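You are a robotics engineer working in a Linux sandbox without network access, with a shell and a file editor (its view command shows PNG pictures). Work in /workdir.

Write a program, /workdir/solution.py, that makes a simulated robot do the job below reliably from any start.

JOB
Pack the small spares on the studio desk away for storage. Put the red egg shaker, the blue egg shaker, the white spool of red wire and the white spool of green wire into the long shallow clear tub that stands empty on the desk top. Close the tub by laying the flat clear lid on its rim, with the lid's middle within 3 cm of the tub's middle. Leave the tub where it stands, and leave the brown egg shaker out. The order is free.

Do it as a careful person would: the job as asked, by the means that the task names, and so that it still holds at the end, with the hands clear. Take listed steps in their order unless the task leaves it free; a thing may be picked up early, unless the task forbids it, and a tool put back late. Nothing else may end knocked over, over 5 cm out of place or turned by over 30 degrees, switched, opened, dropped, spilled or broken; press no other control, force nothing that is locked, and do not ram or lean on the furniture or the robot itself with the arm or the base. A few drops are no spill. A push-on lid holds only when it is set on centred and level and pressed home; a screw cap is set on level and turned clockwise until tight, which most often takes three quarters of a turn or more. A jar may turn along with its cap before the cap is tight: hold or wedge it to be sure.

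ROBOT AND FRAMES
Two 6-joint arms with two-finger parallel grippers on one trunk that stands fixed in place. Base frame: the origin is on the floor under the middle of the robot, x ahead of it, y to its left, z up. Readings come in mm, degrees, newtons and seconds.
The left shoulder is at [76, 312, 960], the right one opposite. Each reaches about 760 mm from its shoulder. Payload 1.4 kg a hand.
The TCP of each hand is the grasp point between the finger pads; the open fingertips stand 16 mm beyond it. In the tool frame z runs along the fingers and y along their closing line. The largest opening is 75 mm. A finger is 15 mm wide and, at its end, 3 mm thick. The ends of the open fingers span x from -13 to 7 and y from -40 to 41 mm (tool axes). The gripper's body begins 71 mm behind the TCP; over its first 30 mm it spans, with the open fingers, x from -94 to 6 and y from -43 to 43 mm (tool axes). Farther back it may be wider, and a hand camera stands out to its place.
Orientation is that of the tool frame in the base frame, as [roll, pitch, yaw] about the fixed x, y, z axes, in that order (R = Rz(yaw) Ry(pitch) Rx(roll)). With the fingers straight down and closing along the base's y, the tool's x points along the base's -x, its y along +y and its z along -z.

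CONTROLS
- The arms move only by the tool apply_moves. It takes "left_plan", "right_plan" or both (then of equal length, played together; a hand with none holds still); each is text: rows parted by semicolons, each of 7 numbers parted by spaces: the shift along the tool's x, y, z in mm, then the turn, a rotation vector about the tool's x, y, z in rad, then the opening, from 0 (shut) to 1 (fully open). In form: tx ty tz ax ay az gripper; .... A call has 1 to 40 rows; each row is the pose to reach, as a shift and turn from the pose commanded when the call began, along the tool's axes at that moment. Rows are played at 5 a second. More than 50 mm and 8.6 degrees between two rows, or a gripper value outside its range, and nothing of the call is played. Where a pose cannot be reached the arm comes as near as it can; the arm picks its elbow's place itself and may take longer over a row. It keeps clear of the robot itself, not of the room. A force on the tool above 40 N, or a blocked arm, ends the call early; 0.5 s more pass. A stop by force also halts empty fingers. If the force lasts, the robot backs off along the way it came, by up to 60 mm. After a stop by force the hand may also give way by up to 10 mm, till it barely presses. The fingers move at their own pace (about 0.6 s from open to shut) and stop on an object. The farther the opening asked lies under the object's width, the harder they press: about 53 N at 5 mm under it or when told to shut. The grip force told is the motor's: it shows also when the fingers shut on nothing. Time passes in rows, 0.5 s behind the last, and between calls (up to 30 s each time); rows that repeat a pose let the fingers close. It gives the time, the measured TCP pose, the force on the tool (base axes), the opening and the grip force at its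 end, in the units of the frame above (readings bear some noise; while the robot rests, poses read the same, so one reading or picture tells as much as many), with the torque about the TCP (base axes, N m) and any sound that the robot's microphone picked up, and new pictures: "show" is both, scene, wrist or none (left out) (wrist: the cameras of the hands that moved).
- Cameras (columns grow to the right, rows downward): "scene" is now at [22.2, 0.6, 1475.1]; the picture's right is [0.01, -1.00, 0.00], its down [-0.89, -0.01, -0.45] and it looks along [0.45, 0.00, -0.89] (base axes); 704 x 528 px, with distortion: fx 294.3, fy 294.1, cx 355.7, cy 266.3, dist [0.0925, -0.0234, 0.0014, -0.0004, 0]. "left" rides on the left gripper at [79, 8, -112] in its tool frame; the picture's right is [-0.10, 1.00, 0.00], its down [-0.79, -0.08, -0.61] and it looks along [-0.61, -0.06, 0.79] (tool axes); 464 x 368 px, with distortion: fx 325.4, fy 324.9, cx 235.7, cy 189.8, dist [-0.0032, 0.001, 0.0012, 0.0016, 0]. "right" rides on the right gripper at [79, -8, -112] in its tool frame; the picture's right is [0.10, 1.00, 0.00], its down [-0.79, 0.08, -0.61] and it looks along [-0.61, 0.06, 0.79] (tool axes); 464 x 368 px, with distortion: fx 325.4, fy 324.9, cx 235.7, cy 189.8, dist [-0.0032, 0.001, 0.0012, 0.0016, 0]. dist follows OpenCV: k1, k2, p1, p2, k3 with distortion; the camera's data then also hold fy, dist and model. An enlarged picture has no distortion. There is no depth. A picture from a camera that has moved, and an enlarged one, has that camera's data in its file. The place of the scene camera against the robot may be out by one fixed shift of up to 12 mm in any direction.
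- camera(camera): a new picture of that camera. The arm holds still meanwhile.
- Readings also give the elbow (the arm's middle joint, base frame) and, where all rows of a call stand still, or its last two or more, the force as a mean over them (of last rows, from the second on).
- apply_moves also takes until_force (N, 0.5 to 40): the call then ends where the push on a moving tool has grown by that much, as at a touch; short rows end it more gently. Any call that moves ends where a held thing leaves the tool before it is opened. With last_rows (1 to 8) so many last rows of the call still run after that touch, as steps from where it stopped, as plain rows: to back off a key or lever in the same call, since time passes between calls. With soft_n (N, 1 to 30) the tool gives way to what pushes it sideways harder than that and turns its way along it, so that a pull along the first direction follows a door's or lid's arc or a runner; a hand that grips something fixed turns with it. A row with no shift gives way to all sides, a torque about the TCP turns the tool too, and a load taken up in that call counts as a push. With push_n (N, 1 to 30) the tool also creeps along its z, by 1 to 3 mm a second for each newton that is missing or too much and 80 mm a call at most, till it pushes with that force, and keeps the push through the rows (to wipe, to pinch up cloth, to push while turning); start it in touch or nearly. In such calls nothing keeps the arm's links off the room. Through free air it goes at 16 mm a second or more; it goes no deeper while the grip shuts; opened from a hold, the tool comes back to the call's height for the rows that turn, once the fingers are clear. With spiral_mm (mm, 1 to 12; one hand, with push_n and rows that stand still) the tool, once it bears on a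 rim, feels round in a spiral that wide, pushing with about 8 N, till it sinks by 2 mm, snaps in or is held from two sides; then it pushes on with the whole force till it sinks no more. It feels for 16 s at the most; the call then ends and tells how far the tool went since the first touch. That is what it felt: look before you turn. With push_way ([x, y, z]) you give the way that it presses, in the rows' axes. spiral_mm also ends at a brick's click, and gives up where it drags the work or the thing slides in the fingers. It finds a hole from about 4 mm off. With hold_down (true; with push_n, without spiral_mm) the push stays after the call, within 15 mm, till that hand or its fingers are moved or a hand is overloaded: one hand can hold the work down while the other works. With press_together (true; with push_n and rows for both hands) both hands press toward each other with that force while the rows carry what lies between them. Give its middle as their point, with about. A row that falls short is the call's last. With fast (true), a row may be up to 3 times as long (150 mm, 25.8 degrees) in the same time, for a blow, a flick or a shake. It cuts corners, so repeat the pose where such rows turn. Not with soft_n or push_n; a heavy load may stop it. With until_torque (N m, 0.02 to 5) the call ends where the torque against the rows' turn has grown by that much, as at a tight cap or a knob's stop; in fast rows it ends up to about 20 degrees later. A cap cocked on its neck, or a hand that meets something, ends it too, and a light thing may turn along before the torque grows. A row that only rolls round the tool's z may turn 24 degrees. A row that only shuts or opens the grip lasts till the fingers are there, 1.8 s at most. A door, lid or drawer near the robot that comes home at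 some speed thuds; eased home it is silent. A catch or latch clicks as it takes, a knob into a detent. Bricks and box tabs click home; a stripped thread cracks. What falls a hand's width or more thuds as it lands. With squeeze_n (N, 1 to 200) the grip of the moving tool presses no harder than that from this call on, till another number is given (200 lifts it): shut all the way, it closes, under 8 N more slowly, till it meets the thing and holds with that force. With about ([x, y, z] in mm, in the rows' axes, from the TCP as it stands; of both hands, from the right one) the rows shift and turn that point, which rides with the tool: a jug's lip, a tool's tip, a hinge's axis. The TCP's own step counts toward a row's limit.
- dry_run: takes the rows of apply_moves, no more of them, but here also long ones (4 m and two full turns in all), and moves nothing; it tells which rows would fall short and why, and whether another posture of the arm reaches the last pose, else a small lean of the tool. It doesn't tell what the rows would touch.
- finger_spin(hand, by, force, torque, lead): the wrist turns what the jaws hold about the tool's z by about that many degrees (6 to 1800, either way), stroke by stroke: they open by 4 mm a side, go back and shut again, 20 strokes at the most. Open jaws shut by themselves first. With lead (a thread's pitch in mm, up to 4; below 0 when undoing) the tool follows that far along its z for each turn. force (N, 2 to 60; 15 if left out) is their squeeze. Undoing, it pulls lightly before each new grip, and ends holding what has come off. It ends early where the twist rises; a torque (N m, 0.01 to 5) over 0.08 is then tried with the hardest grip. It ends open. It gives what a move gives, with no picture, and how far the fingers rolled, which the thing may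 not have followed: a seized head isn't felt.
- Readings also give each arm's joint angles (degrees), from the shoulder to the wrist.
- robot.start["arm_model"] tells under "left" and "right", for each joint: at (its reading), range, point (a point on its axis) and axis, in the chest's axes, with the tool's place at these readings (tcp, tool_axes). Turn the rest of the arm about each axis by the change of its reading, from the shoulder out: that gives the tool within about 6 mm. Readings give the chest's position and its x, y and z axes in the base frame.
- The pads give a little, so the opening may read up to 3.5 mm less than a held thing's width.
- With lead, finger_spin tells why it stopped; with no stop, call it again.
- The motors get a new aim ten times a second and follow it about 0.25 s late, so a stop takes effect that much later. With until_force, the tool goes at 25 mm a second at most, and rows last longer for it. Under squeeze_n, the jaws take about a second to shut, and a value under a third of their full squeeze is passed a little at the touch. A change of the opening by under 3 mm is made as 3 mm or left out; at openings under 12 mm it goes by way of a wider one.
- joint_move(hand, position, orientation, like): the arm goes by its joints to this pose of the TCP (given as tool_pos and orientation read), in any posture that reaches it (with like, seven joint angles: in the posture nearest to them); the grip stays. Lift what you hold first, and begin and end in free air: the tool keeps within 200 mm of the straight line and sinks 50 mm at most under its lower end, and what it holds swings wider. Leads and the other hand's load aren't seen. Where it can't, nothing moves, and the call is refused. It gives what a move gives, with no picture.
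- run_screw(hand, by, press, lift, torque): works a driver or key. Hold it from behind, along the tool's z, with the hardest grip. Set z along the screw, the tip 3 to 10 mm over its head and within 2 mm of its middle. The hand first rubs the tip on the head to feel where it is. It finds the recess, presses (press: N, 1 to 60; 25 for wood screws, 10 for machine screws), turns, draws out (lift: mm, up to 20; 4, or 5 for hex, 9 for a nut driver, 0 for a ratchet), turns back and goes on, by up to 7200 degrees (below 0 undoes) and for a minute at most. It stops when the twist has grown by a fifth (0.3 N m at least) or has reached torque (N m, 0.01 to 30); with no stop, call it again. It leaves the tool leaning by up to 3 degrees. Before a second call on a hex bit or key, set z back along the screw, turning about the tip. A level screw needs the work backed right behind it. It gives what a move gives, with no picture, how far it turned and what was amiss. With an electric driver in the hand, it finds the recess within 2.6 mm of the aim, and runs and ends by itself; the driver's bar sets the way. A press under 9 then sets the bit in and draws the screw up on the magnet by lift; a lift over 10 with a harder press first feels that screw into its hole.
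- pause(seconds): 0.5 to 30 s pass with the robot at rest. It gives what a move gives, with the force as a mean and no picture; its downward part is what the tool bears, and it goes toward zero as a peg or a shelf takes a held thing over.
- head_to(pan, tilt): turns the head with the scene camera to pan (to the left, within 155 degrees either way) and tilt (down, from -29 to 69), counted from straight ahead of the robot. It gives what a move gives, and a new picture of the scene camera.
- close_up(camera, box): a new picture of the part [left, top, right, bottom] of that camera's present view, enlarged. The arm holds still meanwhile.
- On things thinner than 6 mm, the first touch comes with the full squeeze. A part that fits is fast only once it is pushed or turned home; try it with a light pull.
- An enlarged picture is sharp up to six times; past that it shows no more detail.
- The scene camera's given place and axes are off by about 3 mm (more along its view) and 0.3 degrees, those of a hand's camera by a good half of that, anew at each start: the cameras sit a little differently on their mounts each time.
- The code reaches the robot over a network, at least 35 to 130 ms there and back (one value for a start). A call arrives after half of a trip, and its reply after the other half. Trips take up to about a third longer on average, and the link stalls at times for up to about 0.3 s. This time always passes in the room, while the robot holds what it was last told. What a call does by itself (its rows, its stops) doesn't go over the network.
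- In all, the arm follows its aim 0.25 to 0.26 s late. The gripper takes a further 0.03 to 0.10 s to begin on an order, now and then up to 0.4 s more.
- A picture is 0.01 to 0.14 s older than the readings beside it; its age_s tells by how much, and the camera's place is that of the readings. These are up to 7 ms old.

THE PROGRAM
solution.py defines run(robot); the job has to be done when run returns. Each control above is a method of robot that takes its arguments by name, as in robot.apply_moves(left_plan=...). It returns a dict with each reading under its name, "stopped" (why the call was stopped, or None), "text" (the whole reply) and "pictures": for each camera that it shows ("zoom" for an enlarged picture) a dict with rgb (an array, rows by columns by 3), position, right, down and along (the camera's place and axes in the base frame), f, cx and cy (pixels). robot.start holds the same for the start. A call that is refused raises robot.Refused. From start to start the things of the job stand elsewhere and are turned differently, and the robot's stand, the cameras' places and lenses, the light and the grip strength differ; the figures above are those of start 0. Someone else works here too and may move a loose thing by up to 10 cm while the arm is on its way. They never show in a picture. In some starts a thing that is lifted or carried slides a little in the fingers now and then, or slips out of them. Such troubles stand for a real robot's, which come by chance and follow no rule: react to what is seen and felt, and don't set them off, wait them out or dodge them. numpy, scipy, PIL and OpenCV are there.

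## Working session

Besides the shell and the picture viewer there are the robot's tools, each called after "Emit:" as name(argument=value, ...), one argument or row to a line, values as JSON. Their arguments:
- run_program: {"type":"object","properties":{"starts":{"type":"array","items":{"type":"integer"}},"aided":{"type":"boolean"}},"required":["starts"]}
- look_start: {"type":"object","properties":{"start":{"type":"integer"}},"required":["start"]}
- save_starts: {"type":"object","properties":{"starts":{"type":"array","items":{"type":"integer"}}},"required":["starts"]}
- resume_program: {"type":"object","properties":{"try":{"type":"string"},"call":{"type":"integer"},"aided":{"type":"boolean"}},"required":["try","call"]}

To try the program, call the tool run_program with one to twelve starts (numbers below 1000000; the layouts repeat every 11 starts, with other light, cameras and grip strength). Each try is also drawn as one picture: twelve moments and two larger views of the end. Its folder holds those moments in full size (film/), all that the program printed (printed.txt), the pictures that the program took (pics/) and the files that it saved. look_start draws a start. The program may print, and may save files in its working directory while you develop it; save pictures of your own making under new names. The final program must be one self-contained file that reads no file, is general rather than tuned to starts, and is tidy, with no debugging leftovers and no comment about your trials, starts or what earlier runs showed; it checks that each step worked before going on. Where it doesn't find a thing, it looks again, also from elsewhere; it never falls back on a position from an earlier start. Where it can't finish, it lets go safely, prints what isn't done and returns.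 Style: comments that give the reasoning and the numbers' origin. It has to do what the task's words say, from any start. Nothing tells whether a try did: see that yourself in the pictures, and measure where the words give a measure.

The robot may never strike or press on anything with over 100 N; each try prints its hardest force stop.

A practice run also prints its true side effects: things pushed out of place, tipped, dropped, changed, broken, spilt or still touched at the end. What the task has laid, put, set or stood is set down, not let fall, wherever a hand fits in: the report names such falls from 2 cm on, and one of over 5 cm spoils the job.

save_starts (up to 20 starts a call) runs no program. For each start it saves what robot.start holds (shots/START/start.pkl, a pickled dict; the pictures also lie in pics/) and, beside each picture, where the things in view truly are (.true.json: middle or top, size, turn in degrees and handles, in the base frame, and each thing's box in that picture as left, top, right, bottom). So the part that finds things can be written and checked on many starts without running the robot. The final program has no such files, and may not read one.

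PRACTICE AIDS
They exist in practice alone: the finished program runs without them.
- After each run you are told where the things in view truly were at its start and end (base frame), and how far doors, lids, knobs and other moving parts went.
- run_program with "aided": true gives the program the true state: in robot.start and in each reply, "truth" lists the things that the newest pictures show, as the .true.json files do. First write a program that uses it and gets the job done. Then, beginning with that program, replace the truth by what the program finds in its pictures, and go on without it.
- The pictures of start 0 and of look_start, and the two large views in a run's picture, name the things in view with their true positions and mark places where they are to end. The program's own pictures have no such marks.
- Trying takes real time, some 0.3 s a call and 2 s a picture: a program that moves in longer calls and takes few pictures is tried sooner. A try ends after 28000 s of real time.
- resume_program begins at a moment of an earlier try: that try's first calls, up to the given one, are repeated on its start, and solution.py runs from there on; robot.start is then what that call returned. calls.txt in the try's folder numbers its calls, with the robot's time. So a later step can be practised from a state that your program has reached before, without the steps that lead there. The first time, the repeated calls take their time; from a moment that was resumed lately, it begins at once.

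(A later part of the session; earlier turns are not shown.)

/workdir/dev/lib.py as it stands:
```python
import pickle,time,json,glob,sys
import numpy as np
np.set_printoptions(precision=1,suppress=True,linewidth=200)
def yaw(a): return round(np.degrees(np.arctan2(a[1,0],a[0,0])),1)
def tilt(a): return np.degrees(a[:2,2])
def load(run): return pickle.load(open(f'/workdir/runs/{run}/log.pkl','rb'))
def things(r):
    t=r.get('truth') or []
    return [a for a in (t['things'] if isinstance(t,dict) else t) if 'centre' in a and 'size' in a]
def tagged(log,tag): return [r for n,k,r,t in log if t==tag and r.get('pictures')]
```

View /workdir/pics/a.png

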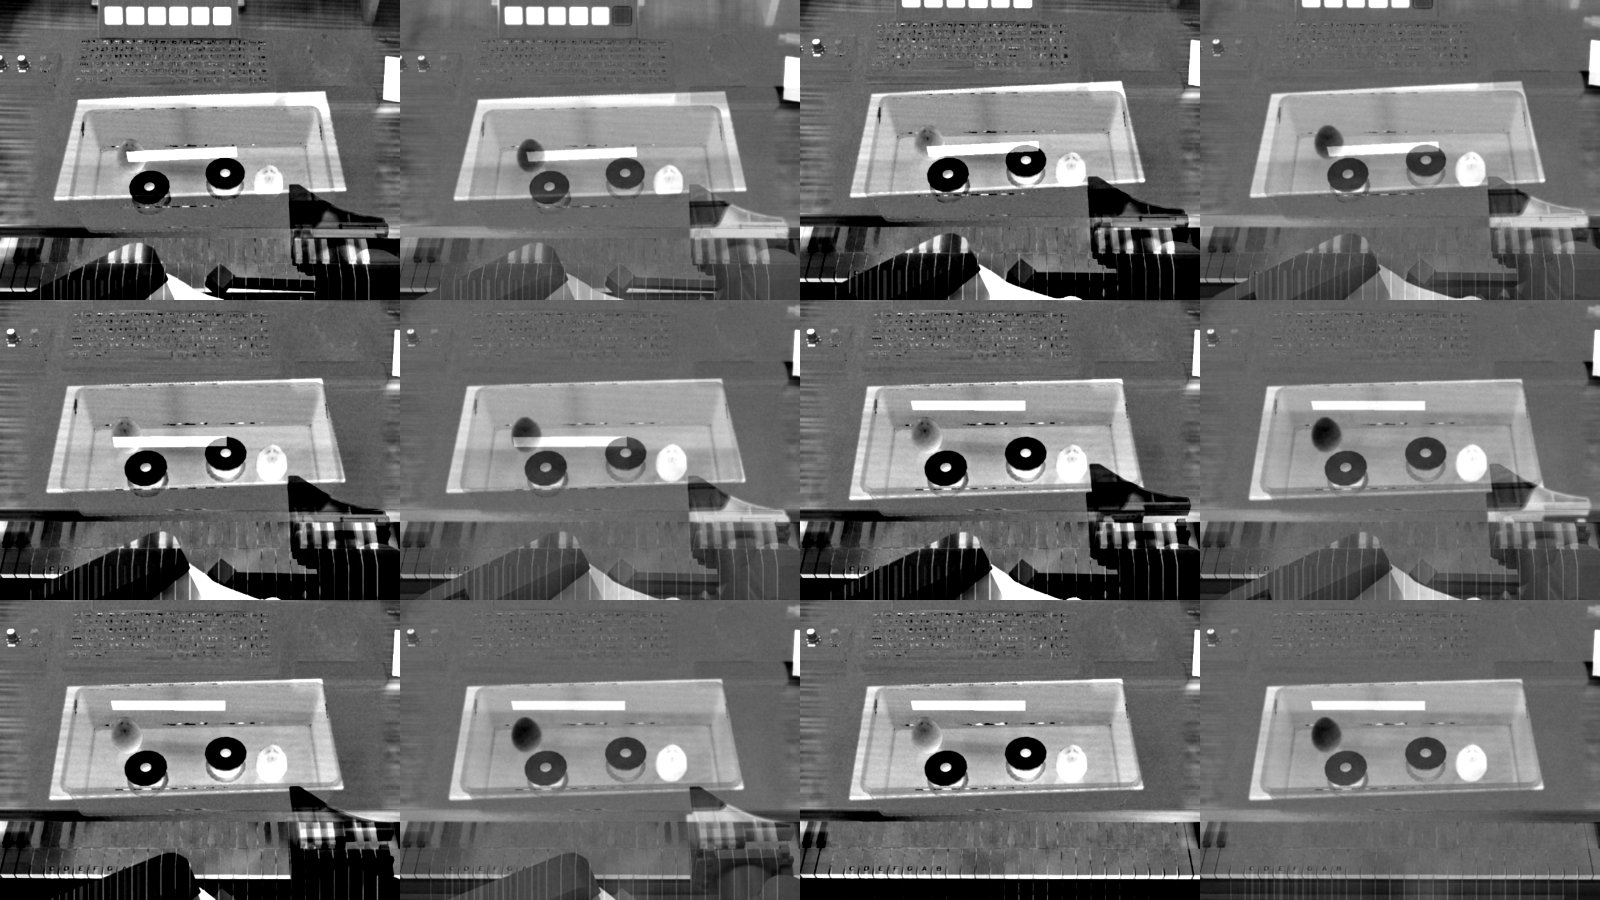

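```bash
cd /workdir/dev; mkdir -p old; cp p?_*.py old/
cat > p1_core.py <<'E'
"""Packs two egg shakers and two wire spools into the clear tub and lays the lid on its rim.

The scene camera finds things by their known outlines; each hand's own camera guides the last
centimetres. Lengths are in mm and angles in degrees, in the base frame unless said otherwise.
"""
from collections import namedtuple

import cv2
import numpy as np
from scipy.optimize import least_squares
from scipy.spatial.transform import Rotation

# Measured sizes of the furniture and the things. Where they stand is always taken from pictures.
DESK = 820.0
TUB_HALF = np.array([174.0, 89.5])      # to the outer edge of the rim
TUB_FLOOR = 3.0                         # thickness
RIM = DESK + 75
LID_HALF = np.array([177.5, 92.5])
LID_THICK = 6.0
LID_ON_BOX = DESK + 50 + LID_THICK / 2  # height of its middle on the fuse box, which is 50 high
LID_ON_TUB = RIM + LID_THICK / 2
SPARES = ("red egg", "blue egg", "red spool", "green spool")
WIDTH = {"egg": 44.0, "spool": 56.0}
HEIGHT = {"egg": 56.0, "spool": 30.0}
MIDDLE = {"egg": 26.0, "spool": 15.0}   # over what it stands on; an egg's blunt end is down

UP = np.array([0.0, 0.0, 1.0])
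LEVEL = np.eye(3)
CORNERS = np.array([[1, 1], [1, -1], [-1, -1], [-1, 1]])


class Setback(Exception):
    """A step did not work out; it may be tried again after a fresh look."""


# ---------------------------------------------------------------- geometry

def turn(axis, degrees):
    """Rotation matrices about the x (0), y (1) or z (2) axis; degrees may be an array."""
    a = np.radians(np.asarray(degrees, float))
    m = np.zeros(a.shape + (3, 3))
    i, j = (axis + 1) % 3, (axis + 2) % 3
    m[..., axis, axis] = 1
    m[..., i, i] = m[..., j, j] = np.cos(a)
    m[..., j, i], m[..., i, j] = np.sin(a), -np.sin(a)
    return m


def rotvec(matrix):
    return Rotation.from_matrix(matrix).as_rotvec()


def from_rotvec(vector):
    return Rotation.from_rotvec(vector).as_matrix()


def length(v):
    return np.linalg.norm(v, axis=-1)


def unit(v):
    return v / length(v)[..., None]


def yaw_of(axes):
    return np.degrees(np.arctan2(axes[1, 0], axes[0, 0]))


def tilt_of(axis):
    return np.degrees(np.arccos(min(abs(axis[2]), 1.0)))


def at_height(point, z):
    return np.r_[point[:2], z]


def grid(*ranges):
    return [g.ravel() for g in np.meshgrid(*ranges, indexing="ij")]


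def leaning(heading, lean):
    """Tool axes with the fingers down, their tips swung by lean toward heading, closing level."""
    return turn(2, heading) @ turn(1, 180 - np.asarray(lean, float))


class Camera:
    """One picture, with the model that maps between its pixels and the base frame."""

    def __init__(self, picture, shift=0.0):
        # The slight blur takes out the grain.
        self.rgb = cv2.GaussianBlur(np.array(picture["rgb"], np.float32), (0, 0), 0.9)
        self.position = np.array(picture["position"], float) + shift
        self.axes = np.array([picture["right"], picture["down"], picture["along"]], float).T
        self.focal = np.array([picture["f"], picture.get("fy", picture["f"])], float)
        self.centre = np.array([picture["cx"], picture["cy"]], float)
        self.dist = np.array(picture.get("dist", np.zeros(5)), float)

    def project(self, points):
        local = (np.asarray(points, float) - self.position) @ self.axes
        x, y = np.moveaxis(local[..., :2] / np.maximum(local[..., 2:], 1.0), -1, 0)
        k1, k2, p1, p2, k3 = self.dist
        r2 = x * x + y * y
        held = np.minimum(r2, 4.0)  # far outside the picture the polynomial would fold back
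        radial = 1 + held * (k1 + held * (k2 + held * k3))
        u = x * radial + 2 * p1 * x * y + p2 * (held + 2 * np.minimum(x * x, 4.0))
        v = y * radial + 2 * p2 * x * y + p1 * (held + 2 * np.minimum(y * y, 4.0))
        return np.stack([u, v], -1) * self.focal + self.centre

    def rays(self, pixels):
        flat = (np.asarray(pixels, float).reshape(-1, 1, 2) - self.centre) / self.focal
        flat = cv2.undistortPoints(flat, np.eye(3), self.dist).reshape(-1, 2)
        return unit(np.c_[flat, np.ones(len(flat))] @ self.axes.T)

    def slide(self, point, z):
        """The point at height z on the same line of sight."""
        ray = point - self.position
        return self.position + ray * (z - self.position[2]) / ray[2]

    def sample(self, image, points):
        """Values of image (of the picture's size) where points appear; NaN outside of it."""
        pixels = np.clip(self.project(points), -1e4, 1e4).astype(np.float32)
        values = cv2.remap(image, pixels.reshape(-1, pixels.shape[-2], 2), None, cv2.INTER_LINEAR,
                           borderValue=(np.nan,) * 4)
        return values.reshape(pixels.shape[:-1] + image.shape[2:])
E
cat > p2_arm.py <<'E'


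# ---------------------------------------------------------------- the arms

# Link lengths and joint ranges as robot.start["arm_model"] gives them. The joints are: base turn,
# shoulder, elbow, wrist pitch, wrist yaw, roll.
UPPER_ARM, FOREARM, WRIST_LINK, SHOULDER_OUT = 264.0, 252.2, 73.8, 20.0
ELBOW_BEND = 13.8  # the elbow's reading when the arm is stretched
TCP_TO_WRIST = np.array([-44.0, 0.0, -166.5])
JOINT_LOW = np.array([-140.0, -88.0, 20.0, -88.0, -88.0, -118.0])
JOINT_HIGH = np.array([140.0, 118.0, 175.0, 88.0, 88.0, 118.0])
FULL_OPENING = 75.0
CRUISE = RIM + 55  # a TCP this high keeps the hand and a held spare some 25 mm over the rim


def hand_shape(opening, side):
    """The hand as balls (x, y, z, radius) in the tool frame."""
    balls = []
    for back in np.linspace(0, 1, 11):  # wedge-shaped fingers, 80 long
        for x in np.linspace(7, -13 - 81 * back, 3 + int(4 * back)):
            for y in (opening / 2, opening / 2 + 3 + 25 * back):
                balls += [(x, y, 16 - 80 * back, 0), (x, -y, 16 - 80 * back, 0)]
    balls += [(x, y, -80, 9) for x in np.linspace(-88, 0, 6) for y in np.linspace(-35, 35, 5)]  # body
    balls += [(-44, 0, z, 30) for z in np.linspace(-110, -240, 6)]  # wrist
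    balls += [(x, side * 6, -118, 6) for x in np.linspace(-10, 75, 10)]  # the camera's stalk
    balls.append((86, side * 8, -120, 16))  # camera
    return np.array(balls, float)


def placed(balls, position, axes):
    """Balls given in the tool frame, carried to one or many poses of the tool: (centres, radii)."""
    return balls[:, :3] @ np.swapaxes(axes, -1, -2) + np.asarray(position)[..., None, :], balls[:, 3]


def eased(count):
    """Shares of the way, row by row, that start and end gently; the largest step is 1.5 / count."""
    s = np.arange(1, count + 1) / count
    return s * s * (3 - 2 * s)


class Arm:
    """Moves one arm to poses in the base frame.

    Rows count from the commanded pose, which the robot does not tell, so it is kept in aim. The
    soft joints come to rest short of it; lag is that gap as last seen in free air, and is added
    to every goal.
    """

    def __init__(self, robot, name):
        self.robot, self.name = robot, name
        self.side = 1 if name == "left" else -1
        points = np.array(robot.start["arm_model"][name]["point"]) + robot.start["chest position"]
        self.base = at_height(points[0], points[1, 2])
        self.read(robot.start)
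        self.aim, self.aim_axes = self.position, self.axes
        self.aim_opening = min(self.opening, FULL_OPENING)
        self.lag, self.lag_axes = np.zeros(3), LEVEL

    def read(self, reply):
        self.position = np.array(reply[self.name + "_tool_pos"], float)
        self.axes = Rotation.from_euler("xyz", reply[self.name + "_orientation"], degrees=True).as_matrix()
        self.opening = reply[self.name + "_opening"]

    def look(self):
        return Camera(self.robot.camera(camera=self.name)["pictures"][self.name])

    def joints(self, position, axes):
        """Joint angles for tool poses, and how many degrees they keep from the nearest limit."""
        wrist = position + axes @ TCP_TO_WRIST - self.base
        heading = np.degrees(np.arctan2(wrist[..., 1], wrist[..., 0]))
        m = turn(2, -heading) @ axes
        pitch = np.arctan2(m[..., 0, 2], m[..., 2, 2]) % (2 * np.pi)
        out = length(wrist[..., :2]) - SHOULDER_OUT - WRIST_LINK * np.sin(pitch)
        high = wrist[..., 2] - WRIST_LINK * np.cos(pitch)
        span = np.hypot(out, high)
        bend = np.arccos(np.clip((span**2 - UPPER_ARM**2 - FOREARM**2) / (2 * UPPER_ARM * FOREARM), -1, 1))
        shoulder = np.arctan2(out, high) - np.arctan2(FOREARM * np.sin(bend), UPPER_ARM + FOREARM * np.cos(bend))
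        shoulder, elbow = np.degrees(shoulder), np.degrees(bend) + ELBOW_BEND
        q = np.stack([heading, shoulder, elbow, np.degrees(pitch) - shoulder - elbow,
                      -np.degrees(np.arcsin(np.clip(m[..., 1, 2], -1, 1))),
                      np.degrees(np.arctan2(m[..., 1, 0], m[..., 1, 1]))], -1)
        short = np.maximum(span - UPPER_ARM - FOREARM, 0)
        return q, np.minimum(q - JOINT_LOW, JOINT_HIGH - q).min(-1) - short

    def pose(self, q):
        """The tool's position and axes at these joint angles."""
        pitches = np.radians([q[1], q[1] + q[2] - ELBOW_BEND, q[1:4].sum()])
        links = np.array([UPPER_ARM, FOREARM, WRIST_LINK])
        wrist = turn(2, q[0]) @ [SHOULDER_OUT + links @ np.sin(pitches), 0, links @ np.cos(pitches)]
        axes = turn(2, q[0]) @ turn(1, q[1:4].sum()) @ turn(0, q[4]) @ turn(2, q[5])
        return self.base + wrist - axes @ TCP_TO_WRIST, axes

    def spare(self, position, axes):
        return self.joints(position, axes)[1]

    def heading_to(self, points):
        out = points - self.base
        return np.degrees(np.arctan2(out[..., 1], out[..., 0]))

    def within_reach(self, position, axes):
        """The axes, swung outward no more than it takes to reach the position with 6 degrees to spare."""
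        about = unit(np.cross(position - self.base, UP))
        swung = from_rotvec(np.radians(np.arange(0, 60, 2.0))[:, None] * about) @ axes
        return swung[np.argmax(np.minimum(self.spare(position, swung), 6))]

    def path(self, start, goal, by_joints):
        """A function of 0..1 that runs from one pose to another, straight or by the joints."""
        if by_joints:
            a, b = self.joints(*start)[0], self.joints(*goal)[0]
            return lambda s: self.pose(a + s * (b - a))
        swing = rotvec(goal[1] @ start[1].T)
        return lambda s: (start[0] + s * (goal[0] - start[0]), from_rotvec(s * swing) @ start[1])

    def follow(self, path, opening=None, step=30.0, **options):
        """Runs along a path of commanded poses, at most step mm a row."""
        opening = self.aim_opening if opening is None else opening
        fine = [path(s) for s in np.linspace(0, 1, 21)]
        # A radian counts as 300 mm, so a step of 42 stays under a row's limits (50 mm, 8.6 degrees).
        way = 20 * max(max(length(b[0] - a[0]), 300 * length(rotvec(b[1] @ a[1].T))) for a, b in zip(fine, fine[1:]))
        self.play([(*path(s), self.aim_opening + s * (opening - self.aim_opening))
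                   for s in eased(int(1.5 * way / step) + 1)], **options)

    def move(self, position, axes=None, by_joints=False, **options):
        goal = position + self.lag, self.aim_axes if axes is None else self.lag_axes @ axes
        self.follow(self.path((self.aim, self.aim_axes), goal, by_joints), **options)

    def reach(self, position, axes, tolerance=3.0, **options):
        """A move that ends in free air, and is topped up till the readings agree with the goal."""
        self.move(position, axes, **options)
        for _ in range(2):
            self.note_lag()
            if length(self.position - position) < tolerance:
                break
            self.move(position, axes, step=10)
        self.note_lag()

    def rise(self, z=CRUISE, step=20.0):
        if self.position[2] < z - 5:
            goal = at_height(self.position, z)
            self.reach(goal, self.within_reach(goal, self.axes), tolerance=8, step=step)

    def park(self):
        """Swings the arm out to its own side, high over the desk and out of the scene camera's way."""
        self.move(*self.pose(np.array([self.side * 70.0, -12, 105, 62, 0, 0])),
                  by_joints=True, opening=FULL_OPENING, step=42)
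        self.note_lag()

    def grip(self, opening, rows=3, **options):
        self.play([(self.aim, self.aim_axes, opening)] * rows, **options)

    def play(self, rows, **options):
        """Plays rows of (position, axes, opening); a stop is a Setback."""
        for first in range(0, len(rows), 40):
            part = rows[first:first + 40]
            plan = "; ".join(
                " ".join(f"{v:.4f}" for v in (*((position - self.aim) @ self.aim_axes),
                                              *rotvec(self.aim_axes.T @ axes), opening / FULL_OPENING))
                for position, axes, opening in part)
            reply = self.robot.apply_moves(**{self.name + "_plan": plan}, **options)
            self.read(reply)
            self.aim, self.aim_axes, self.aim_opening = part[-1]
            if reply["stopped"]:
                self.aim, self.aim_axes = self.position + self.lag, self.lag_axes @ self.axes
                raise Setback(f"the {self.name} arm was stopped: {reply['stopped']}")

    def note_lag(self):
        self.lag, self.lag_axes = self.aim - self.position, self.aim_axes @ self.axes.T
E
cat > p3_plan.py <<'E'


# ---------------------------------------------------------------- what stands on the desk

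class Block:
    """A block with rounded corners that rises from the desk to top; distances are negative inside."""

    def __init__(self, centre, yaw, half, top, rounding=0.0):
        self.centre, self.yaw, self.half = np.array(centre[:2], float), yaw, np.array(half, float)
        self.axes, self.top, self.rounding = turn(2, yaw), top, rounding

    def local(self, points):
        return (points[..., :2] - self.centre) @ self.axes[:2, :2]

    def world(self, local, z):
        xy = np.asarray(local, float) @ self.axes[:2, :2].T + self.centre
        return np.concatenate([xy, np.full(xy.shape[:-1] + (1,), float(z))], -1)

    def outside(self, points):
        over = np.abs(self.local(points)) - self.half + self.rounding
        return length(np.maximum(over, 0)) + np.minimum(over.max(-1), 0) - self.rounding

    def beside(self, points):
        return self.outside(points)

    def distance(self, points):
        beside, above = self.beside(points), points[..., 2] - self.top
        return np.hypot(np.maximum(beside, 0), np.maximum(above, 0)) + np.minimum(np.maximum(beside, above), 0)


class Tub(Block):
    """Its x runs along it to the robot's left, its y toward the robot. Only the walls are in the way."""

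    def __init__(self, centre, yaw):
        super().__init__(centre, yaw % 180, TUB_HALF, RIM, rounding=18)

    def beside(self, points):
        out = self.outside(points)
        # The walls' inner face lies 8 mm inside the rim's edge at the top, 16 mm at the floor.
        return np.maximum(out, -out - np.interp(points[..., 2], [DESK, RIM], [16, 8]))


class Thing(Block):
    """An egg or a spool, by its name in SPARES; axis is the one about which it is round."""

    def __init__(self, name, middle, axis=UP):
        self.name, self.middle, self.axis = name, middle, axis
        self.colour, self.kind = name.split()
        self.width = WIDTH[self.kind]
        super().__init__(middle, 0, [self.width / 2] * 2, DESK + HEIGHT[self.kind] + TUB_FLOOR, self.width / 2)


def clearance(balls, position, axes, obstacles):
    """The least gap between the hand and the obstacles or the desk, which only the fingertips may near."""
    centres, radii = placed(balls, position, axes)
    room = (centres[..., 2] - radii - DESK)[..., balls[:, 2] < -30].min(-1)
    for obstacle in obstacles:
        room = np.minimum(room, (obstacle.distance(centres) - radii).min(-1))
    return room


# ---------------------------------------------------------------- planning the spares

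# Straight down, an arm reaches only about 510 mm from its base, so the hand mostly has to lean.
# Its camera then hangs low behind the fingers and needs room, too.
LEANS = np.arange(5.0, 51.0, 5.0)
PADS = np.array([-5.0, 0.0, 0.0])  # the middle of the finger pads, in the tool frame
STAND_OFFS = (75.0, 35.0, 0.0)     # where the hand looks on its way in
ENOUGH_ROOM = 18.0                 # about twice the error of scene camera and arm together
Grasp = namedtuple("Grasp", "score thing arm axes lean room place")
Place = namedtuple("Place", "score middle axes room")


def grasp_position(kind, middle, axes):
    """The TCP for a grip. A spool is taken 8 mm over its middle, so the fingertips clear the desk."""
    return middle + (8 if kind == "spool" else 0) * UP - axes @ PADS


def way_out(axes):
    """Mostly back along the fingers, which keeps the thing in the hand camera's view; a little upward."""
    return unit(UP - 2 * axes[..., 2])


def open_for(thing):
    return min(thing.width + 22, FULL_OPENING)


def merit(room, spare, swing):
    """Room counts most, then distance from the joints' limits, then a straight wrist."""
    return np.minimum(room, ENOUGH_ROOM) + 0.3 * np.minimum(spare, 12) - 0.02 * np.abs(swing)


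def plan_place(arm, thing, lean, tub, obstacles, later=()):
    """The best Place in the tub at this lean, leaving room for the hands of later grasps; or None."""
    along, across, swing = grid(np.arange(-120, 121, 15.0), (-36, -18, 0, 18, 36), np.arange(-60, 61, 15.0))
    middles = tub.world(np.c_[along, across], DESK + TUB_FLOOR + MIDDLE[thing.kind])
    axes = leaning(arm.heading_to(middles) + swing, lean)
    positions = grasp_position(thing.kind, middles, axes)
    spare = arm.spare(positions, axes)
    room = np.min([o.beside(middles) for o in [tub, *obstacles]], axis=0) - thing.width / 2
    for grasp in later:
        place = grasp.place
        centres, radii = placed(hand_shape(grasp.thing.width + 12, grasp.arm.side),
                                grasp_position(grasp.thing.kind, place.middle, place.axes), place.axes)
        # The thing at each spot against that hand is the thing where it is against the hand, moved back.
        moved = centres - (middles - thing.middle)[:, None] * [1, 1, 0]
        room = np.minimum(room, (thing.distance(moved) - radii).min(-1))
        room = np.minimum(room, length(middles - place.middle) - (thing.width + grasp.thing.width) / 2)
    ok = np.flatnonzero((spare > 3) & (room > 3))
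    if not len(ok):
        return None
    hand = hand_shape(thing.width + 12, arm.side)
    room = np.minimum(room[ok], clearance(hand, positions[ok], axes[ok], [tub, *obstacles]))
    score = merit(room, spare[ok], swing[ok]) + 0.03 * arm.side * along[ok]  # each arm prefers its own end
    best = np.argmax(score)
    return Place(score[best], middles[ok[best]], axes[ok[best]], room[best])


def plan_grasp(arm, thing, tub, obstacles, later=()):
    """The best Grasp, or None. The thing is set down at the same lean, so it stays upright."""
    swing, lean = grid(np.arange(-100, 101, 10.0), LEANS)
    axes = leaning(arm.heading_to(thing.middle) + swing, lean)
    positions = grasp_position(thing.kind, thing.middle, axes)
    spare = np.minimum(arm.spare(positions, axes), arm.spare(positions + 30 * UP, axes))
    hand = hand_shape(open_for(thing), arm.side)
    room = np.min([clearance(hand, positions + off * way_out(axes), axes, [tub, *obstacles]) for off in STAND_OFFS], axis=0)
    score = np.where(spare > 3, merit(room, spare, swing) - 0.05 * lean, -np.inf)
    grasps = []
    for value in LEANS:
        i = np.flatnonzero(lean == value)[np.argmax(score[lean == value])]
        place = score[i] > -np.inf and plan_place(arm, thing, value, tub, obstacles, later)
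        if place:
            grasps.append(Grasp(score[i] + place.score, thing, arm, axes[i], value, room[i], place))
    return max(grasps, key=lambda grasp: grasp.score, default=None)


def plan_grasps(arms, loose, tub, obstacles):
    """Grasps for the loose things, in their order.

    Near things go first, as they stand where the hand has to be for far ones. But far things need
    the most lean and room in the tub, so they get their places first.
    """
    loose = sorted(loose, key=lambda thing: min(length(thing.centre - arm.base[:2]) for arm in arms))
    grasps = []
    for thing in reversed(loose):
        around = [*obstacles, *(grasp.thing for grasp in grasps)]
        options = [plan_grasp(arm, thing, tub, around, grasps) for arm in arms]
        grasps = sorted(filter(None, options), key=lambda grasp: grasp.score)[-1:] + grasps
    return grasps
E
cat > t_plan.py <<'E'
from lib import *
exec(open('p1_core.py').read()+open('p2_arm.py').read()+open('p3_plan.py').read())
np.set_printoptions(precision=0,suppress=True,linewidth=200)
class R: start=pickle.load(open('../shots/0/start.pkl','rb'))
arms=[Arm(R,n) for n in('left','right')]
for st in range(22,33):
    T=things(tagged(load(f'007_start{st}'),'scene')[-1])
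    D={t['name']:t for t in T}
    tub=Tub(D['clear tub']['centre'],D['clear tub']['yaw']+90);lid=Block(D['tub lid']['centre'],0,LID_HALF,876)
    th=[Thing('red egg' if 'egg' in t['name'] else 'red spool',np.r_[t['centre'][:2],846 if 'egg' in t['name'] else 835]) for t in T if t['name'] in('egg shaker','wire spool') and t['centre'][2]<860]
    done=[];o=str(st%11);t0=time.time()
    while th:
        g=plan_grasps(arms,th,tub,[lid]+done)[0];pl=g.place
        o+=f' | {g.thing.kind[0]}{g.arm.name[0]} L{g.lean:.0f} r{g.room:.0f} {tub.local(pl.middle)} r{pl.room:.0f}'
        th.remove(g.thing);done.append(Thing(g.thing.name,pl.middle))
    print(o,'%.1fs'%(time.time()-t0))
E
python3 t_plan.py
```

```text
0 | sl L25 r37 [ 75. -36.] r6 | er L20 r16 [-30.  18.] r22 | el L10 r50 [90. 36.] r19 | sr L25 r12 [-105.   -0.] r18 5.6s
1 | sl L25 r18 [ 75. -18.] r7 | er L50 r2 [ 15. -18.] r10 | el L20 r52 [15. 36.] r10 | sr L30 r2 [-90.  -0.] r20 4.4s
2 | el L45 r15 [ 75. -36.] r0 | sl L15 r18 [-15.  18.] r22 | el L15 r54 [90. 36.] r15 | sr L25 r18 [-105.   -0.] r18 5.4s
3 | sl L35 r24 [ 90. -36.] r1 | er L45 r9 [105.  36.] r-3 | el L40 r43 [15. -0.] r17 | sr L35 r8 [-90.   0.] r20 4.1s
4 | sl L35 r15 [90.  0.] r18 | er L50 r12 [ 15. -18.] r18 | el L20 r52 [15. 36.] r8 | sr L35 r10 [-75.  -0.] r18 3.9s
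5 | er L20 r31 [-0. 36.] r5 | sl L25 r47 [ 30. -18.] r12 | sr L25 r15 [-90. -18.] r17 | el L35 r45 [105.  -0.] r12 4.3s
6 | sl L25 r24 [ 75. -36.] r6 | er L35 r21 [  0. -18.] r13 | el L5 r19 [90. 36.] r19 | sr L35 r11 [-90.  -0.] r18 5.3s
7 | sl L45 r28 [-120.  -36.] r-4 | er L25 r18 [-120.   36.] r-2 | sr L15 r12 [-15.  18.] r21 | el L20 r52 [90.  0.] r18 4.9s
8 | er L25 r11 [-120.   36.] r-2 | sl L25 r20 [ 15. -36.] r7 | sr L20 r14 [-60.   0.] r15 | el L20 r36 [90. 18.] r19 4.8s
9 | sl L20 r40 [45.  0.] r19 | sr L35 r18 [-90.  -0.] r9 | er L45 r19 [90. 36.] r-5 | el L50 r10 [-15.   0.] r10 3.8s
10 | er L25 r13 [-30. -36.] r4 | sl L10 r21 [-0. 18.] r12 | sr L5 r20 [-120.   -0.] r12 | el L25 r28 [ 90. -18.] r18 5.3s
```

```bash
cd /workdir/dev; python3 - <<'E'
s=open('p3_plan.py').read()
i=s.index('def open_for(thing)')
s=s[:i]+'''def merit(room, spare, swing):
    """Room counts most, the more so the scarcer it is; then distance from the joints' limits; then a straight wrist."""
    return -30 * np.exp(-room / 7) + 0.3 * np.minimum(spare, 12) - 0.01 * np.abs(swing)


def plan_places(arm, thing, tub, obstacles, later=()):
    """For each lean the best Place in the tub, leaving room for the things and hands of later grasps."""
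    along, across = grid(np.arange(-120, 121, 15.0), (-36, -18, 0, 18, 36))
    middles = tub.world(np.c_[along, across], DESK + TUB_FLOOR + MIDDLE[thing.kind])
    room = np.min([o.beside(middles) for o in [tub, *obstacles]], axis=0) - thing.width / 2
    for grasp in later:
        place = grasp.place
        centres, radii = placed(hand_shape(grasp.thing.width + LOOSE, grasp.arm.side),
                                grasp_position(grasp.thing.kind, place.middle, place.axes), place.axes)
        # Moving that hand one way is the same as moving this thing the other way, to each spot.
        moved = centres - (middles - thing.middle)[:, None] * [1, 1, 0]
        room = np.minimum(room, (thing.distance(moved) - radii).min(-1))
        room = np.minimum(room, length(middles - place.middle) - (thing.width + grasp.thing.width) / 2)
    spots, swings = grid(np.flatnonzero(room > 3), np.arange(-60, 61, 15.0))
    hand, places = hand_shape(thing.width + LOOSE, arm.side), []
    for lean in LEANS:
        axes = leaning(arm.heading_to(middles[spots]) + swings, lean)
        positions = grasp_position(thing.kind, middles[spots], axes)
        spare = arm.spare(positions, axes)
        ok = np.flatnonzero(spare > 3)
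        if len(ok):
            free = np.minimum(room[spots[ok]], clearance(hand, positions[ok], axes[ok], [tub, *obstacles]))
            # Each arm prefers its own end of the tub.
            score = merit(free, spare[ok], swings[ok]) + 0.02 * arm.side * along[spots[ok]]
            best = np.argmax(score)
            places.append(Place(score[best], middles[spots[ok[best]]], axes[ok[best]], lean, free[best]))
    return places


def choose_place(places, thing, lean):
    """Set down at the lean it was taken with, a thing stays upright. Up to 20 degrees off it settles gently."""
    cost = 0.3 if thing.kind == "egg" else 0.1
    rated = [place._replace(score=place.score - cost * abs(place.lean - lean))
             for place in places if abs(place.lean - lean) <= 20]
    return max(rated, key=lambda place: place.score, default=None)


def plan_grasp(arm, thing, tub, obstacles, later=()):
    """The best Grasp together with its Place, or None."""
    swing, lean = grid(np.arange(-100, 101, 10.0), LEANS)
    axes = leaning(arm.heading_to(thing.middle) + swing, lean)
    positions = grasp_position(thing.kind, thing.middle, axes)
    spare = np.minimum(arm.spare(positions, axes), arm.spare(positions + 30 * UP, axes))
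    if spare.max() < 3:
        return None
    places, grasps = plan_places(arm, thing, tub, obstacles, later), []
    for opening in (min(thing.width + 22, FULL_OPENING), thing.width + LOOSE):
        hand = hand_shape(opening, arm.side)
        room = np.min([clearance(hand, positions + off * way_out(axes), axes, [tub, *obstacles])
                       for off in STAND_OFFS], axis=0)
        score = merit(room, spare, swing) - 0.03 * lean + 0.3 * opening
        for i in np.flatnonzero(spare > 3):
            place = choose_place(places, thing, lean[i])
            if place:
                grasps.append(Grasp(score[i] + place.score, thing, arm, axes[i], lean[i], opening, room[i], place))
    return max(grasps, key=lambda grasp: grasp.score, default=None)


'''+s[s.index('def plan_grasps('):]
s=s.replace('ENOUGH_ROOM = 18.0                 # about twice the error of scene camera and arm together','LOOSE = 13.0                       # an opening this much over a thing\'s width is clear of it')
s=s.replace('"score thing arm axes lean room place"','"score thing arm axes lean opening room place"').replace('"score middle axes room"','"score middle axes lean room"')
open('p3_plan.py','w').write(s)
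E
sed -i "s/L{g.lean:.0f} r{g.room:.0f}/L{g.lean:.0f}>{pl.lean:.0f} o{g.opening:.0f} r{g.room:.0f}/" t_plan.py; python3 t_plan.py
```

```text
0 | sl L25>25 o75 r46 [ 75. -36.] r5 | er L30>35 o66 r12 [ 15. -18.] r9 | el L10>10 o66 r50 [90. 36.] r14 | sr L25>25 o75 r12 [-75.  18.] r20 3.0s
1 | sl L20>20 o75 r33 [ 0. 36.] r5 | er L25>40 o66 r9 [-15. -18.] r5 | el L20>20 o66 r52 [90.  0.] r24 | sr L35>40 o69 r5 [-90.  -0.] r10 2.1s
2 | er L50>50 o66 r14 [  0. -36.] r4 | sl L10>10 o75 r44 [30. 18.] r12 | el L20>20 o66 r52 [105.   0.] r19 | sr L25>25 o75 r18 [-105.   -0.] r18 3.2s
3 | er L50>50 o66 r11 [ 15. -18.] r11 | sl L30>30 o75 r32 [-0. 36.] r3 | el L25>25 o66 r50 [90. 18.] r15 | sr L35>25 o69 r11 [-90.   0.] r18 2.1s
4 | sl L45>35 o75 r24 [90.  0.] r18 | er L45>50 o66 r15 [ 15. -18.] r18 | el L20>20 o66 r52 [15. 36.] r9 | sr L40>40 o69 r14 [-90.  -0.] r16 1.8s
5 | sl L25>25 o75 r47 [ 15. -18.] r12 | er L25>25 o66 r32 [-90. -36.] r6 | sr L20>20 o75 r15 [-75.  36.] r11 | el L35>35 o66 r45 [90.  0.] r19 2.7s
6 | sl L25>25 o75 r27 [ 75. -36.] r5 | er L45>45 o66 r26 [ 15. -18.] r7 | el L10>10 o66 r40 [90. 36.] r14 | sr L35>35 o69 r13 [-75.  -0.] r19 3.0s
7 | sl L25>25 o75 r47 [  0. -18.] r7 | er L10>10 o66 r20 [-30.  36.] r8 | sr L25>25 o75 r13 [-105.   -0.] r15 | el L20>20 o66 r52 [90.  0.] r25 2.8s
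8 | er L25>30 o66 r11 [  0. -18.] r4 | sl L25>25 o75 r36 [15. 36.] r6 | sr L20>20 o75 r14 [-90.  18.] r18 | el L20>20 o66 r36 [105.  -0.] r22 2.8s
9 | sl L15>15 o75 r40 [60. 18.] r24 | er L50>50 o66 r17 [120.  36.] r-7 | sr L45>45 o75 r19 [-105.    0.] r7 | el L50>50 o66 r10 [-30.  -0.] r12 2.1s
10 | er L20>25 o66 r16 [-75. -36.] r5 | sl L15>15 o75 r35 [0. 0.] r15 | sr L5>5 o75 r20 [-90.  36.] r11 | el L30>30 o66 r39 [90.  0.] r20 4.4s
```

```bash
cd /workdir/dev; python3 - <<'E'
s=open('p3_plan.py').read()
i=s.index('Grasp = namedtuple')
j=s.index('def grasp_position')
s=s[:i]+'Pick = namedtuple("Pick", "score axes lean opening room")\nPlace = namedtuple("Place", "score middle axes lean room")\nPlan = namedtuple("Plan", "score thing arm pick place")\n\n\n'+s[j:]
i=s.index('def merit(')
s=s[:i]+'''def roominess(room):
    """Scores a gap: each millimetre counts the more, the fewer there are. Errors are about 7 mm."""
    return -30 * np.exp(-np.maximum(room, -30) / 7)


def ease(spare, swing):
    """Scores a posture: away from the joints' limits, and with the wrist fairly straight."""
    return 0.3 * np.minimum(spare, 12) - 0.01 * np.abs(swing)


def plan_picks(arm, thing, obstacles):
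    """For each lean at which the arm reaches the thing, the best Pick."""
    picks = []
    for lean in LEANS:
        swing = np.arange(-100, 101, 10.0)
        axes = leaning(arm.heading_to(thing.middle) + swing, lean)
        positions = grasp_position(thing.kind, thing.middle, axes)
        spare = np.minimum(arm.spare(positions, axes), arm.spare(positions + 30 * UP, axes))
        options = []
        for opening in (min(thing.width + 22, FULL_OPENING), thing.width + LOOSE):
            hand = hand_shape(opening, arm.side)
            room = np.min([clearance(hand, positions + off * way_out(axes), axes, obstacles) for off in STAND_OFFS], axis=0)
            score = roominess(room) + ease(spare, swing) - 0.03 * lean + 0.3 * (opening - thing.width)
            options += [Pick(score[i], axes[i], lean, opening, room[i]) for i in np.flatnonzero(spare > 3)]
        picks += best(options)
    return picks


def plan_places(arm, thing, tub, obstacles):
    """Places on a grid over the tub's floor, at every lean and swing that the arm reaches."""
    along, across, swing, lean = grid(np.arange(-120, 121, 15.0), (-36, -18, 0, 18, 36), np.arange(-60, 61, 15.0), LEANS)
    middles = tub.world(np.c_[along, across], DESK + TUB_FLOOR + MIDDLE[thing.kind])
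    axes = leaning(arm.heading_to(middles) + swing, lean)
    positions = grasp_position(thing.kind, middles, axes)
    spare = arm.spare(positions, axes)
    room = np.min([o.beside(middles) for o in [tub, *obstacles]], axis=0) - thing.width / 2
    ok = np.flatnonzero((spare > 3) & (room > 3))
    hand = hand_shape(thing.width + LOOSE, arm.side)
    room[ok] = np.minimum(room[ok], clearance(hand, positions[ok], axes[ok], [tub, *obstacles]))
    score = roominess(room) + ease(spare, swing)
    return [Place(score[i], middles[i], axes[i], lean[i], room[i]) for i in ok if room[i] > 0]


def best(options, count=1):
    return sorted(options, key=lambda option: -option.score)[:count]


def plan_moves(arm, thing, picks, tub, obstacles):
    """Plans that join the picks to places, the best one for each spot in the tub.

    Set down at the lean it was taken with, a thing stays upright; up to 20 degrees off it still
    settles gently, a spool more surely than an egg.
    """
    cost, spots = 0.3 if thing.kind == "egg" else 0.1, {}
    for place in plan_places(arm, thing, tub, obstacles) if picks else ():
        spots.setdefault(tuple(place.middle), []).extend(
            Plan(pick.score + place.score - cost * abs(pick.lean - place.lean), thing, arm, pick, place)
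            for pick in picks if abs(pick.lean - place.lean) <= 20)
    return [plan for plans in spots.values() for plan in best(plans)]


def gaps_between(earlier, later):
    """For each pair of plans, the gap that the earlier thing leaves to the later thing and its hand."""
    first, second = earlier[0].thing, later[0].thing
    spots = np.array([plan.place.middle for plan in earlier])
    gaps = []
    for _, _, arm, _, place in later:
        centres, radii = placed(hand_shape(second.width + LOOSE, arm.side),
                                grasp_position(second.kind, place.middle, place.axes), place.axes)
        # Moving the hand one way is the same as moving the earlier thing the other way, to its spot.
        hand = (first.distance(centres - (spots - first.middle)[:, None] * [1, 1, 0]) - radii).min(-1)
        gaps.append(np.minimum(hand, length(spots - place.middle) - (first.width + second.width) / 2))
    return np.transpose(gaps)


def plan_packing(arms, loose, tub, obstacles):
    """A Plan for each loose thing that can be reached, in order, with the places chosen together.

    Near things go first, as they stand where the hand has to be for far ones.
    """
    loose = sorted(loose, key=lambda thing: min(length(thing.centre - arm.base[:2]) for arm in arms))
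    choices = []
    for i, thing in enumerate(loose):
        plans = [plan for arm in arms for plan in
                 plan_moves(arm, thing, plan_picks(arm, thing, [tub, *obstacles, *loose[i + 1:]]), tub, obstacles)]
        choices += [best(plans, 40)] if plans else []
    if not choices:
        return []
    index = np.ix_(*[range(len(plans)) for plans in choices])
    total = sum(np.array([plan.score for plan in plans])[i] for plans, i in zip(choices, index))
    for a, b in combinations(range(len(choices)), 2):
        total = total + roominess(gaps_between(choices[a], choices[b]))[index[a], index[b]]
    return [plans[i] for plans, i in zip(choices, np.unravel_index(np.argmax(total), total.shape))]
'''
open('p3_plan.py','w').write(s)
s=open('p1_core.py').read()
s=s.replace('from collections import namedtuple\n','from collections import namedtuple\nfrom itertools import combinations\n')
open('p1_core.py','w').write(s)
s=open('t_plan.py').read()
s=s.replace('plan_grasps','plan_packing').replace('g.lean','g.pick.lean').replace('g.opening','g.pick.opening').replace('g.room','g.pick.room')
open('t_plan.py','w').write(s)
E
python3 t_plan.py
```

```text
0 | sl L20>20 o75 r41 [30.  0.] r32 | er L10>10 o66 r27 [-75.  36.] r19 | el L15>15 o66 r49 [105.   0.] r21 | sr L25>25 o75 r12 [-90. -36.] r7 5.7s
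1 | sl L25>25 o75 r29 [30. -0.] r28 | er L20>20 o57 r12 [-75.  36.] r11 | el L25>25 o66 r50 [105.  -0.] r16 | sr L35>35 o69 r5 [-60. -18.] r6 4.2s
2 | er L15>15 o66 r27 [-90.  36.] r19 | sl L20>20 o75 r36 [30.  0.] r32 | el L15>15 o66 r54 [105.   0.] r21 | sr L25>25 o75 r18 [-60. -18.] r12 5.9s
3 | sl L35>35 o75 r37 [15. -0.] r21 | er L15>15 o66 r25 [-90.  36.] r15 | el L40>40 o66 r43 [105.   0.] r14 | sr L35>35 o69 r11 [-75. -18.] r6 4.2s
4 | el L45>45 o66 r31 [-105.  -18.] r17 | sl L45>35 o75 r24 [90.  0.] r19 | er L20>20 o66 r18 [-105.   36.] r9 | sr L40>40 o69 r14 [0. 0.] r17 4.5s
5 | er L20>20 o66 r31 [-105.    0.] r23 | sl L15>15 o75 r51 [30. 18.] r29 | sr L45>50 o75 r20 [ 90. -18.] r13 | el L45>45 o66 r31 [-30. -18.] r17 5.5s
6 | sl L25>25 o75 r27 [45.  0.] r29 | el L45>45 o66 r23 [-30.  -0.] r23 | el L5>5 o66 r45 [120.   0.] r16 | sr L35>25 o69 r13 [-105.   -0.] r18 6.0s
7 | sl L20>20 o75 r49 [30.  0.] r33 | er L10>10 o66 r20 [-120.   -0.] r18 | sr L15>20 o75 r12 [-45.  -0.] r17 | el L20>20 o66 r52 [105.   0.] r23 5.3s
8 | er L10>10 o57 r14 [-75.  36.] r19 | sl L25>25 o75 r36 [30. -0.] r28 | sr L20>20 o75 r14 [-90. -18.] r6 | el L20>20 o66 r36 [105.  -0.] r22 5.2s
9 | er L25>25 o66 r19 [-90.  36.] r4 | sl L15>15 o75 r40 [60. 18.] r29 | sr L45>40 o75 r19 [-105.  -18.] r5 | el L50>50 o66 r10 [-30.  -0.] r20 4.5s
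10 | er L15>15 o66 r19 [-0. 36.] r15 | sl L15>15 o75 r35 [105.   0.] r18 | sr L5>5 o75 r20 [-105.   -0.] r21 | el L30>30 o66 r39 [ 15. -18.] r12 7.5s
```

```bash
cd /workdir/dev; python3 - <<'E'
s=open('p3_plan.py').read()
s=s.replace('Place = namedtuple("Place", "score middle axes lean room")','Place = namedtuple("Place", "score middle axes lean swing room")')
s=s.replace('axes[i], lean[i], room[i]) for i in ok','axes[i], lean[i], swing[i], room[i]) for i in ok')
s=s.replace('spots.setdefault(tuple(place.middle), [])','spots.setdefault((*place.middle, round(place.swing / 45)), [])')
s=s.replace('the best one for each spot in the tub.','the best three for each spot in the tub.')
s=s.replace('''+ 0.3 * (opening - thing.width)
''','''+ 0.3 * (opening - thing.width)
            score += 0.01 * arm.side * thing.centre[1]  # the arm on the thing's side need not cross the tub
''')
i=s.index('    choices = []\n')
s=s[:i]+'''    choices, sets, totals = [], np.zeros((1, 0), int), np.zeros(1)
    for i, thing in reversed(list(enumerate(loose))):
        plans = [plan for arm in arms for plan in
                 plan_moves(arm, thing, plan_picks(arm, thing, [tub, *obstacles, *loose[i + 1:]]), tub, obstacles)]
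        if not plans:
            continue
        # Each of this thing's plans is joined to each set of plans for the later ones; the best sets stay.
        plans = best(plans, 200)
        joined = totals + np.array([plan.score for plan in plans])[:, None]
        for later, chosen in zip(choices, sets.T):
            joined += roominess(gaps_between(plans, later))[:, chosen]
        own, others = np.unravel_index(np.argsort(-joined, axis=None)[:4000], joined.shape)
        choices, sets, totals = [plans, *choices], np.c_[own, sets[others]], joined[own, others]
    return [plans[i] for plans, i in zip(choices, sets[0])]
'''
open('p3_plan.py','w').write(s)
s=open('p1_core.py').read()
s=s.replace('from itertools import combinations\n','')
open('p1_core.py','w').write(s)
E
python3 t_plan.py
```

```text
0 | sl L20>20 o75 r41 [30.  0.] r32 | er L10>10 o66 r27 [-90.  36.] r19 | el L15>15 o66 r49 [105.   0.] r21 | sr L25>25 o75 r12 [-60. -18.] r12 12.7s
1 | sl L25>25 o75 r29 [15.  0.] r28 | er L20>20 o57 r12 [-75.  36.] r11 | el L25>25 o66 r50 [90.  0.] r21 | sr L35>35 o69 r5 [-90. -18.] r6 7.5s
2 | er L25>25 o66 r24 [-30.  -0.] r32 | sl L15>15 o75 r40 [105.   0.] r17 | el L20>20 o66 r52 [30.  0.] r14 | sr L25>25 o75 r18 [-105.   -0.] r18 11.0s
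3 | sl L35>35 o75 r37 [15. -0.] r21 | er L15>15 o66 r25 [-90.  36.] r15 | el L40>40 o66 r43 [105.   0.] r14 | sr L35>35 o69 r11 [-75. -18.] r6 6.2s
4 | el L10>10 o66 r41 [90. 36.] r19 | sl L5>25 o75 r27 [ 90. -36.] r7 | er L45>50 o66 r15 [ 15. -18.] r19 | sr L40>35 o69 r14 [-75.  -0.] r20 7.8s
5 | er L20>20 o66 r31 [-105.    0.] r23 | sl L15>15 o75 r51 [30. 18.] r29 | sr L45>50 o75 r20 [ 90. -18.] r13 | el L45>45 o66 r31 [-30. -18.] r17 10.7s
6 | sl L20>20 o75 r24 [-30.  18.] r29 | er L45>45 o66 r26 [ 30. -18.] r17 | el L15>15 o66 r34 [105.   0.] r24 | sr L35>25 o69 r13 [-105.   -0.] r18 11.5s
7 | sl L20>20 o75 r49 [30.  0.] r33 | er L10>10 o66 r20 [-120.   -0.] r18 | sr L15>20 o75 r12 [-45.  -0.] r17 | el L20>20 o66 r52 [105.   0.] r23 11.4s
8 | er L25>25 o66 r11 [-30. -18.] r15 | sl L15>15 o75 r27 [105.  -0.] r18 | sr L20>20 o75 r14 [-105.    0.] r17 | el L20>20 o66 r36 [30. -0.] r18 12.0s
9 | er L25>25 o66 r19 [-90.  36.] r4 | sl L15>15 o75 r40 [60. 18.] r29 | sr L45>40 o75 r19 [-105.  -18.] r5 | el L50>50 o66 r10 [-30.  -0.] r20 7.2s
10 | er L5>5 o66 r22 [-120.   -0.] r19 | sl L20>20 o75 r30 [30.  0.] r34 | sr L5>15 o75 r20 [-45.  -0.] r17 | el L25>20 o66 r28 [105.   0.] r21 16.4s
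```

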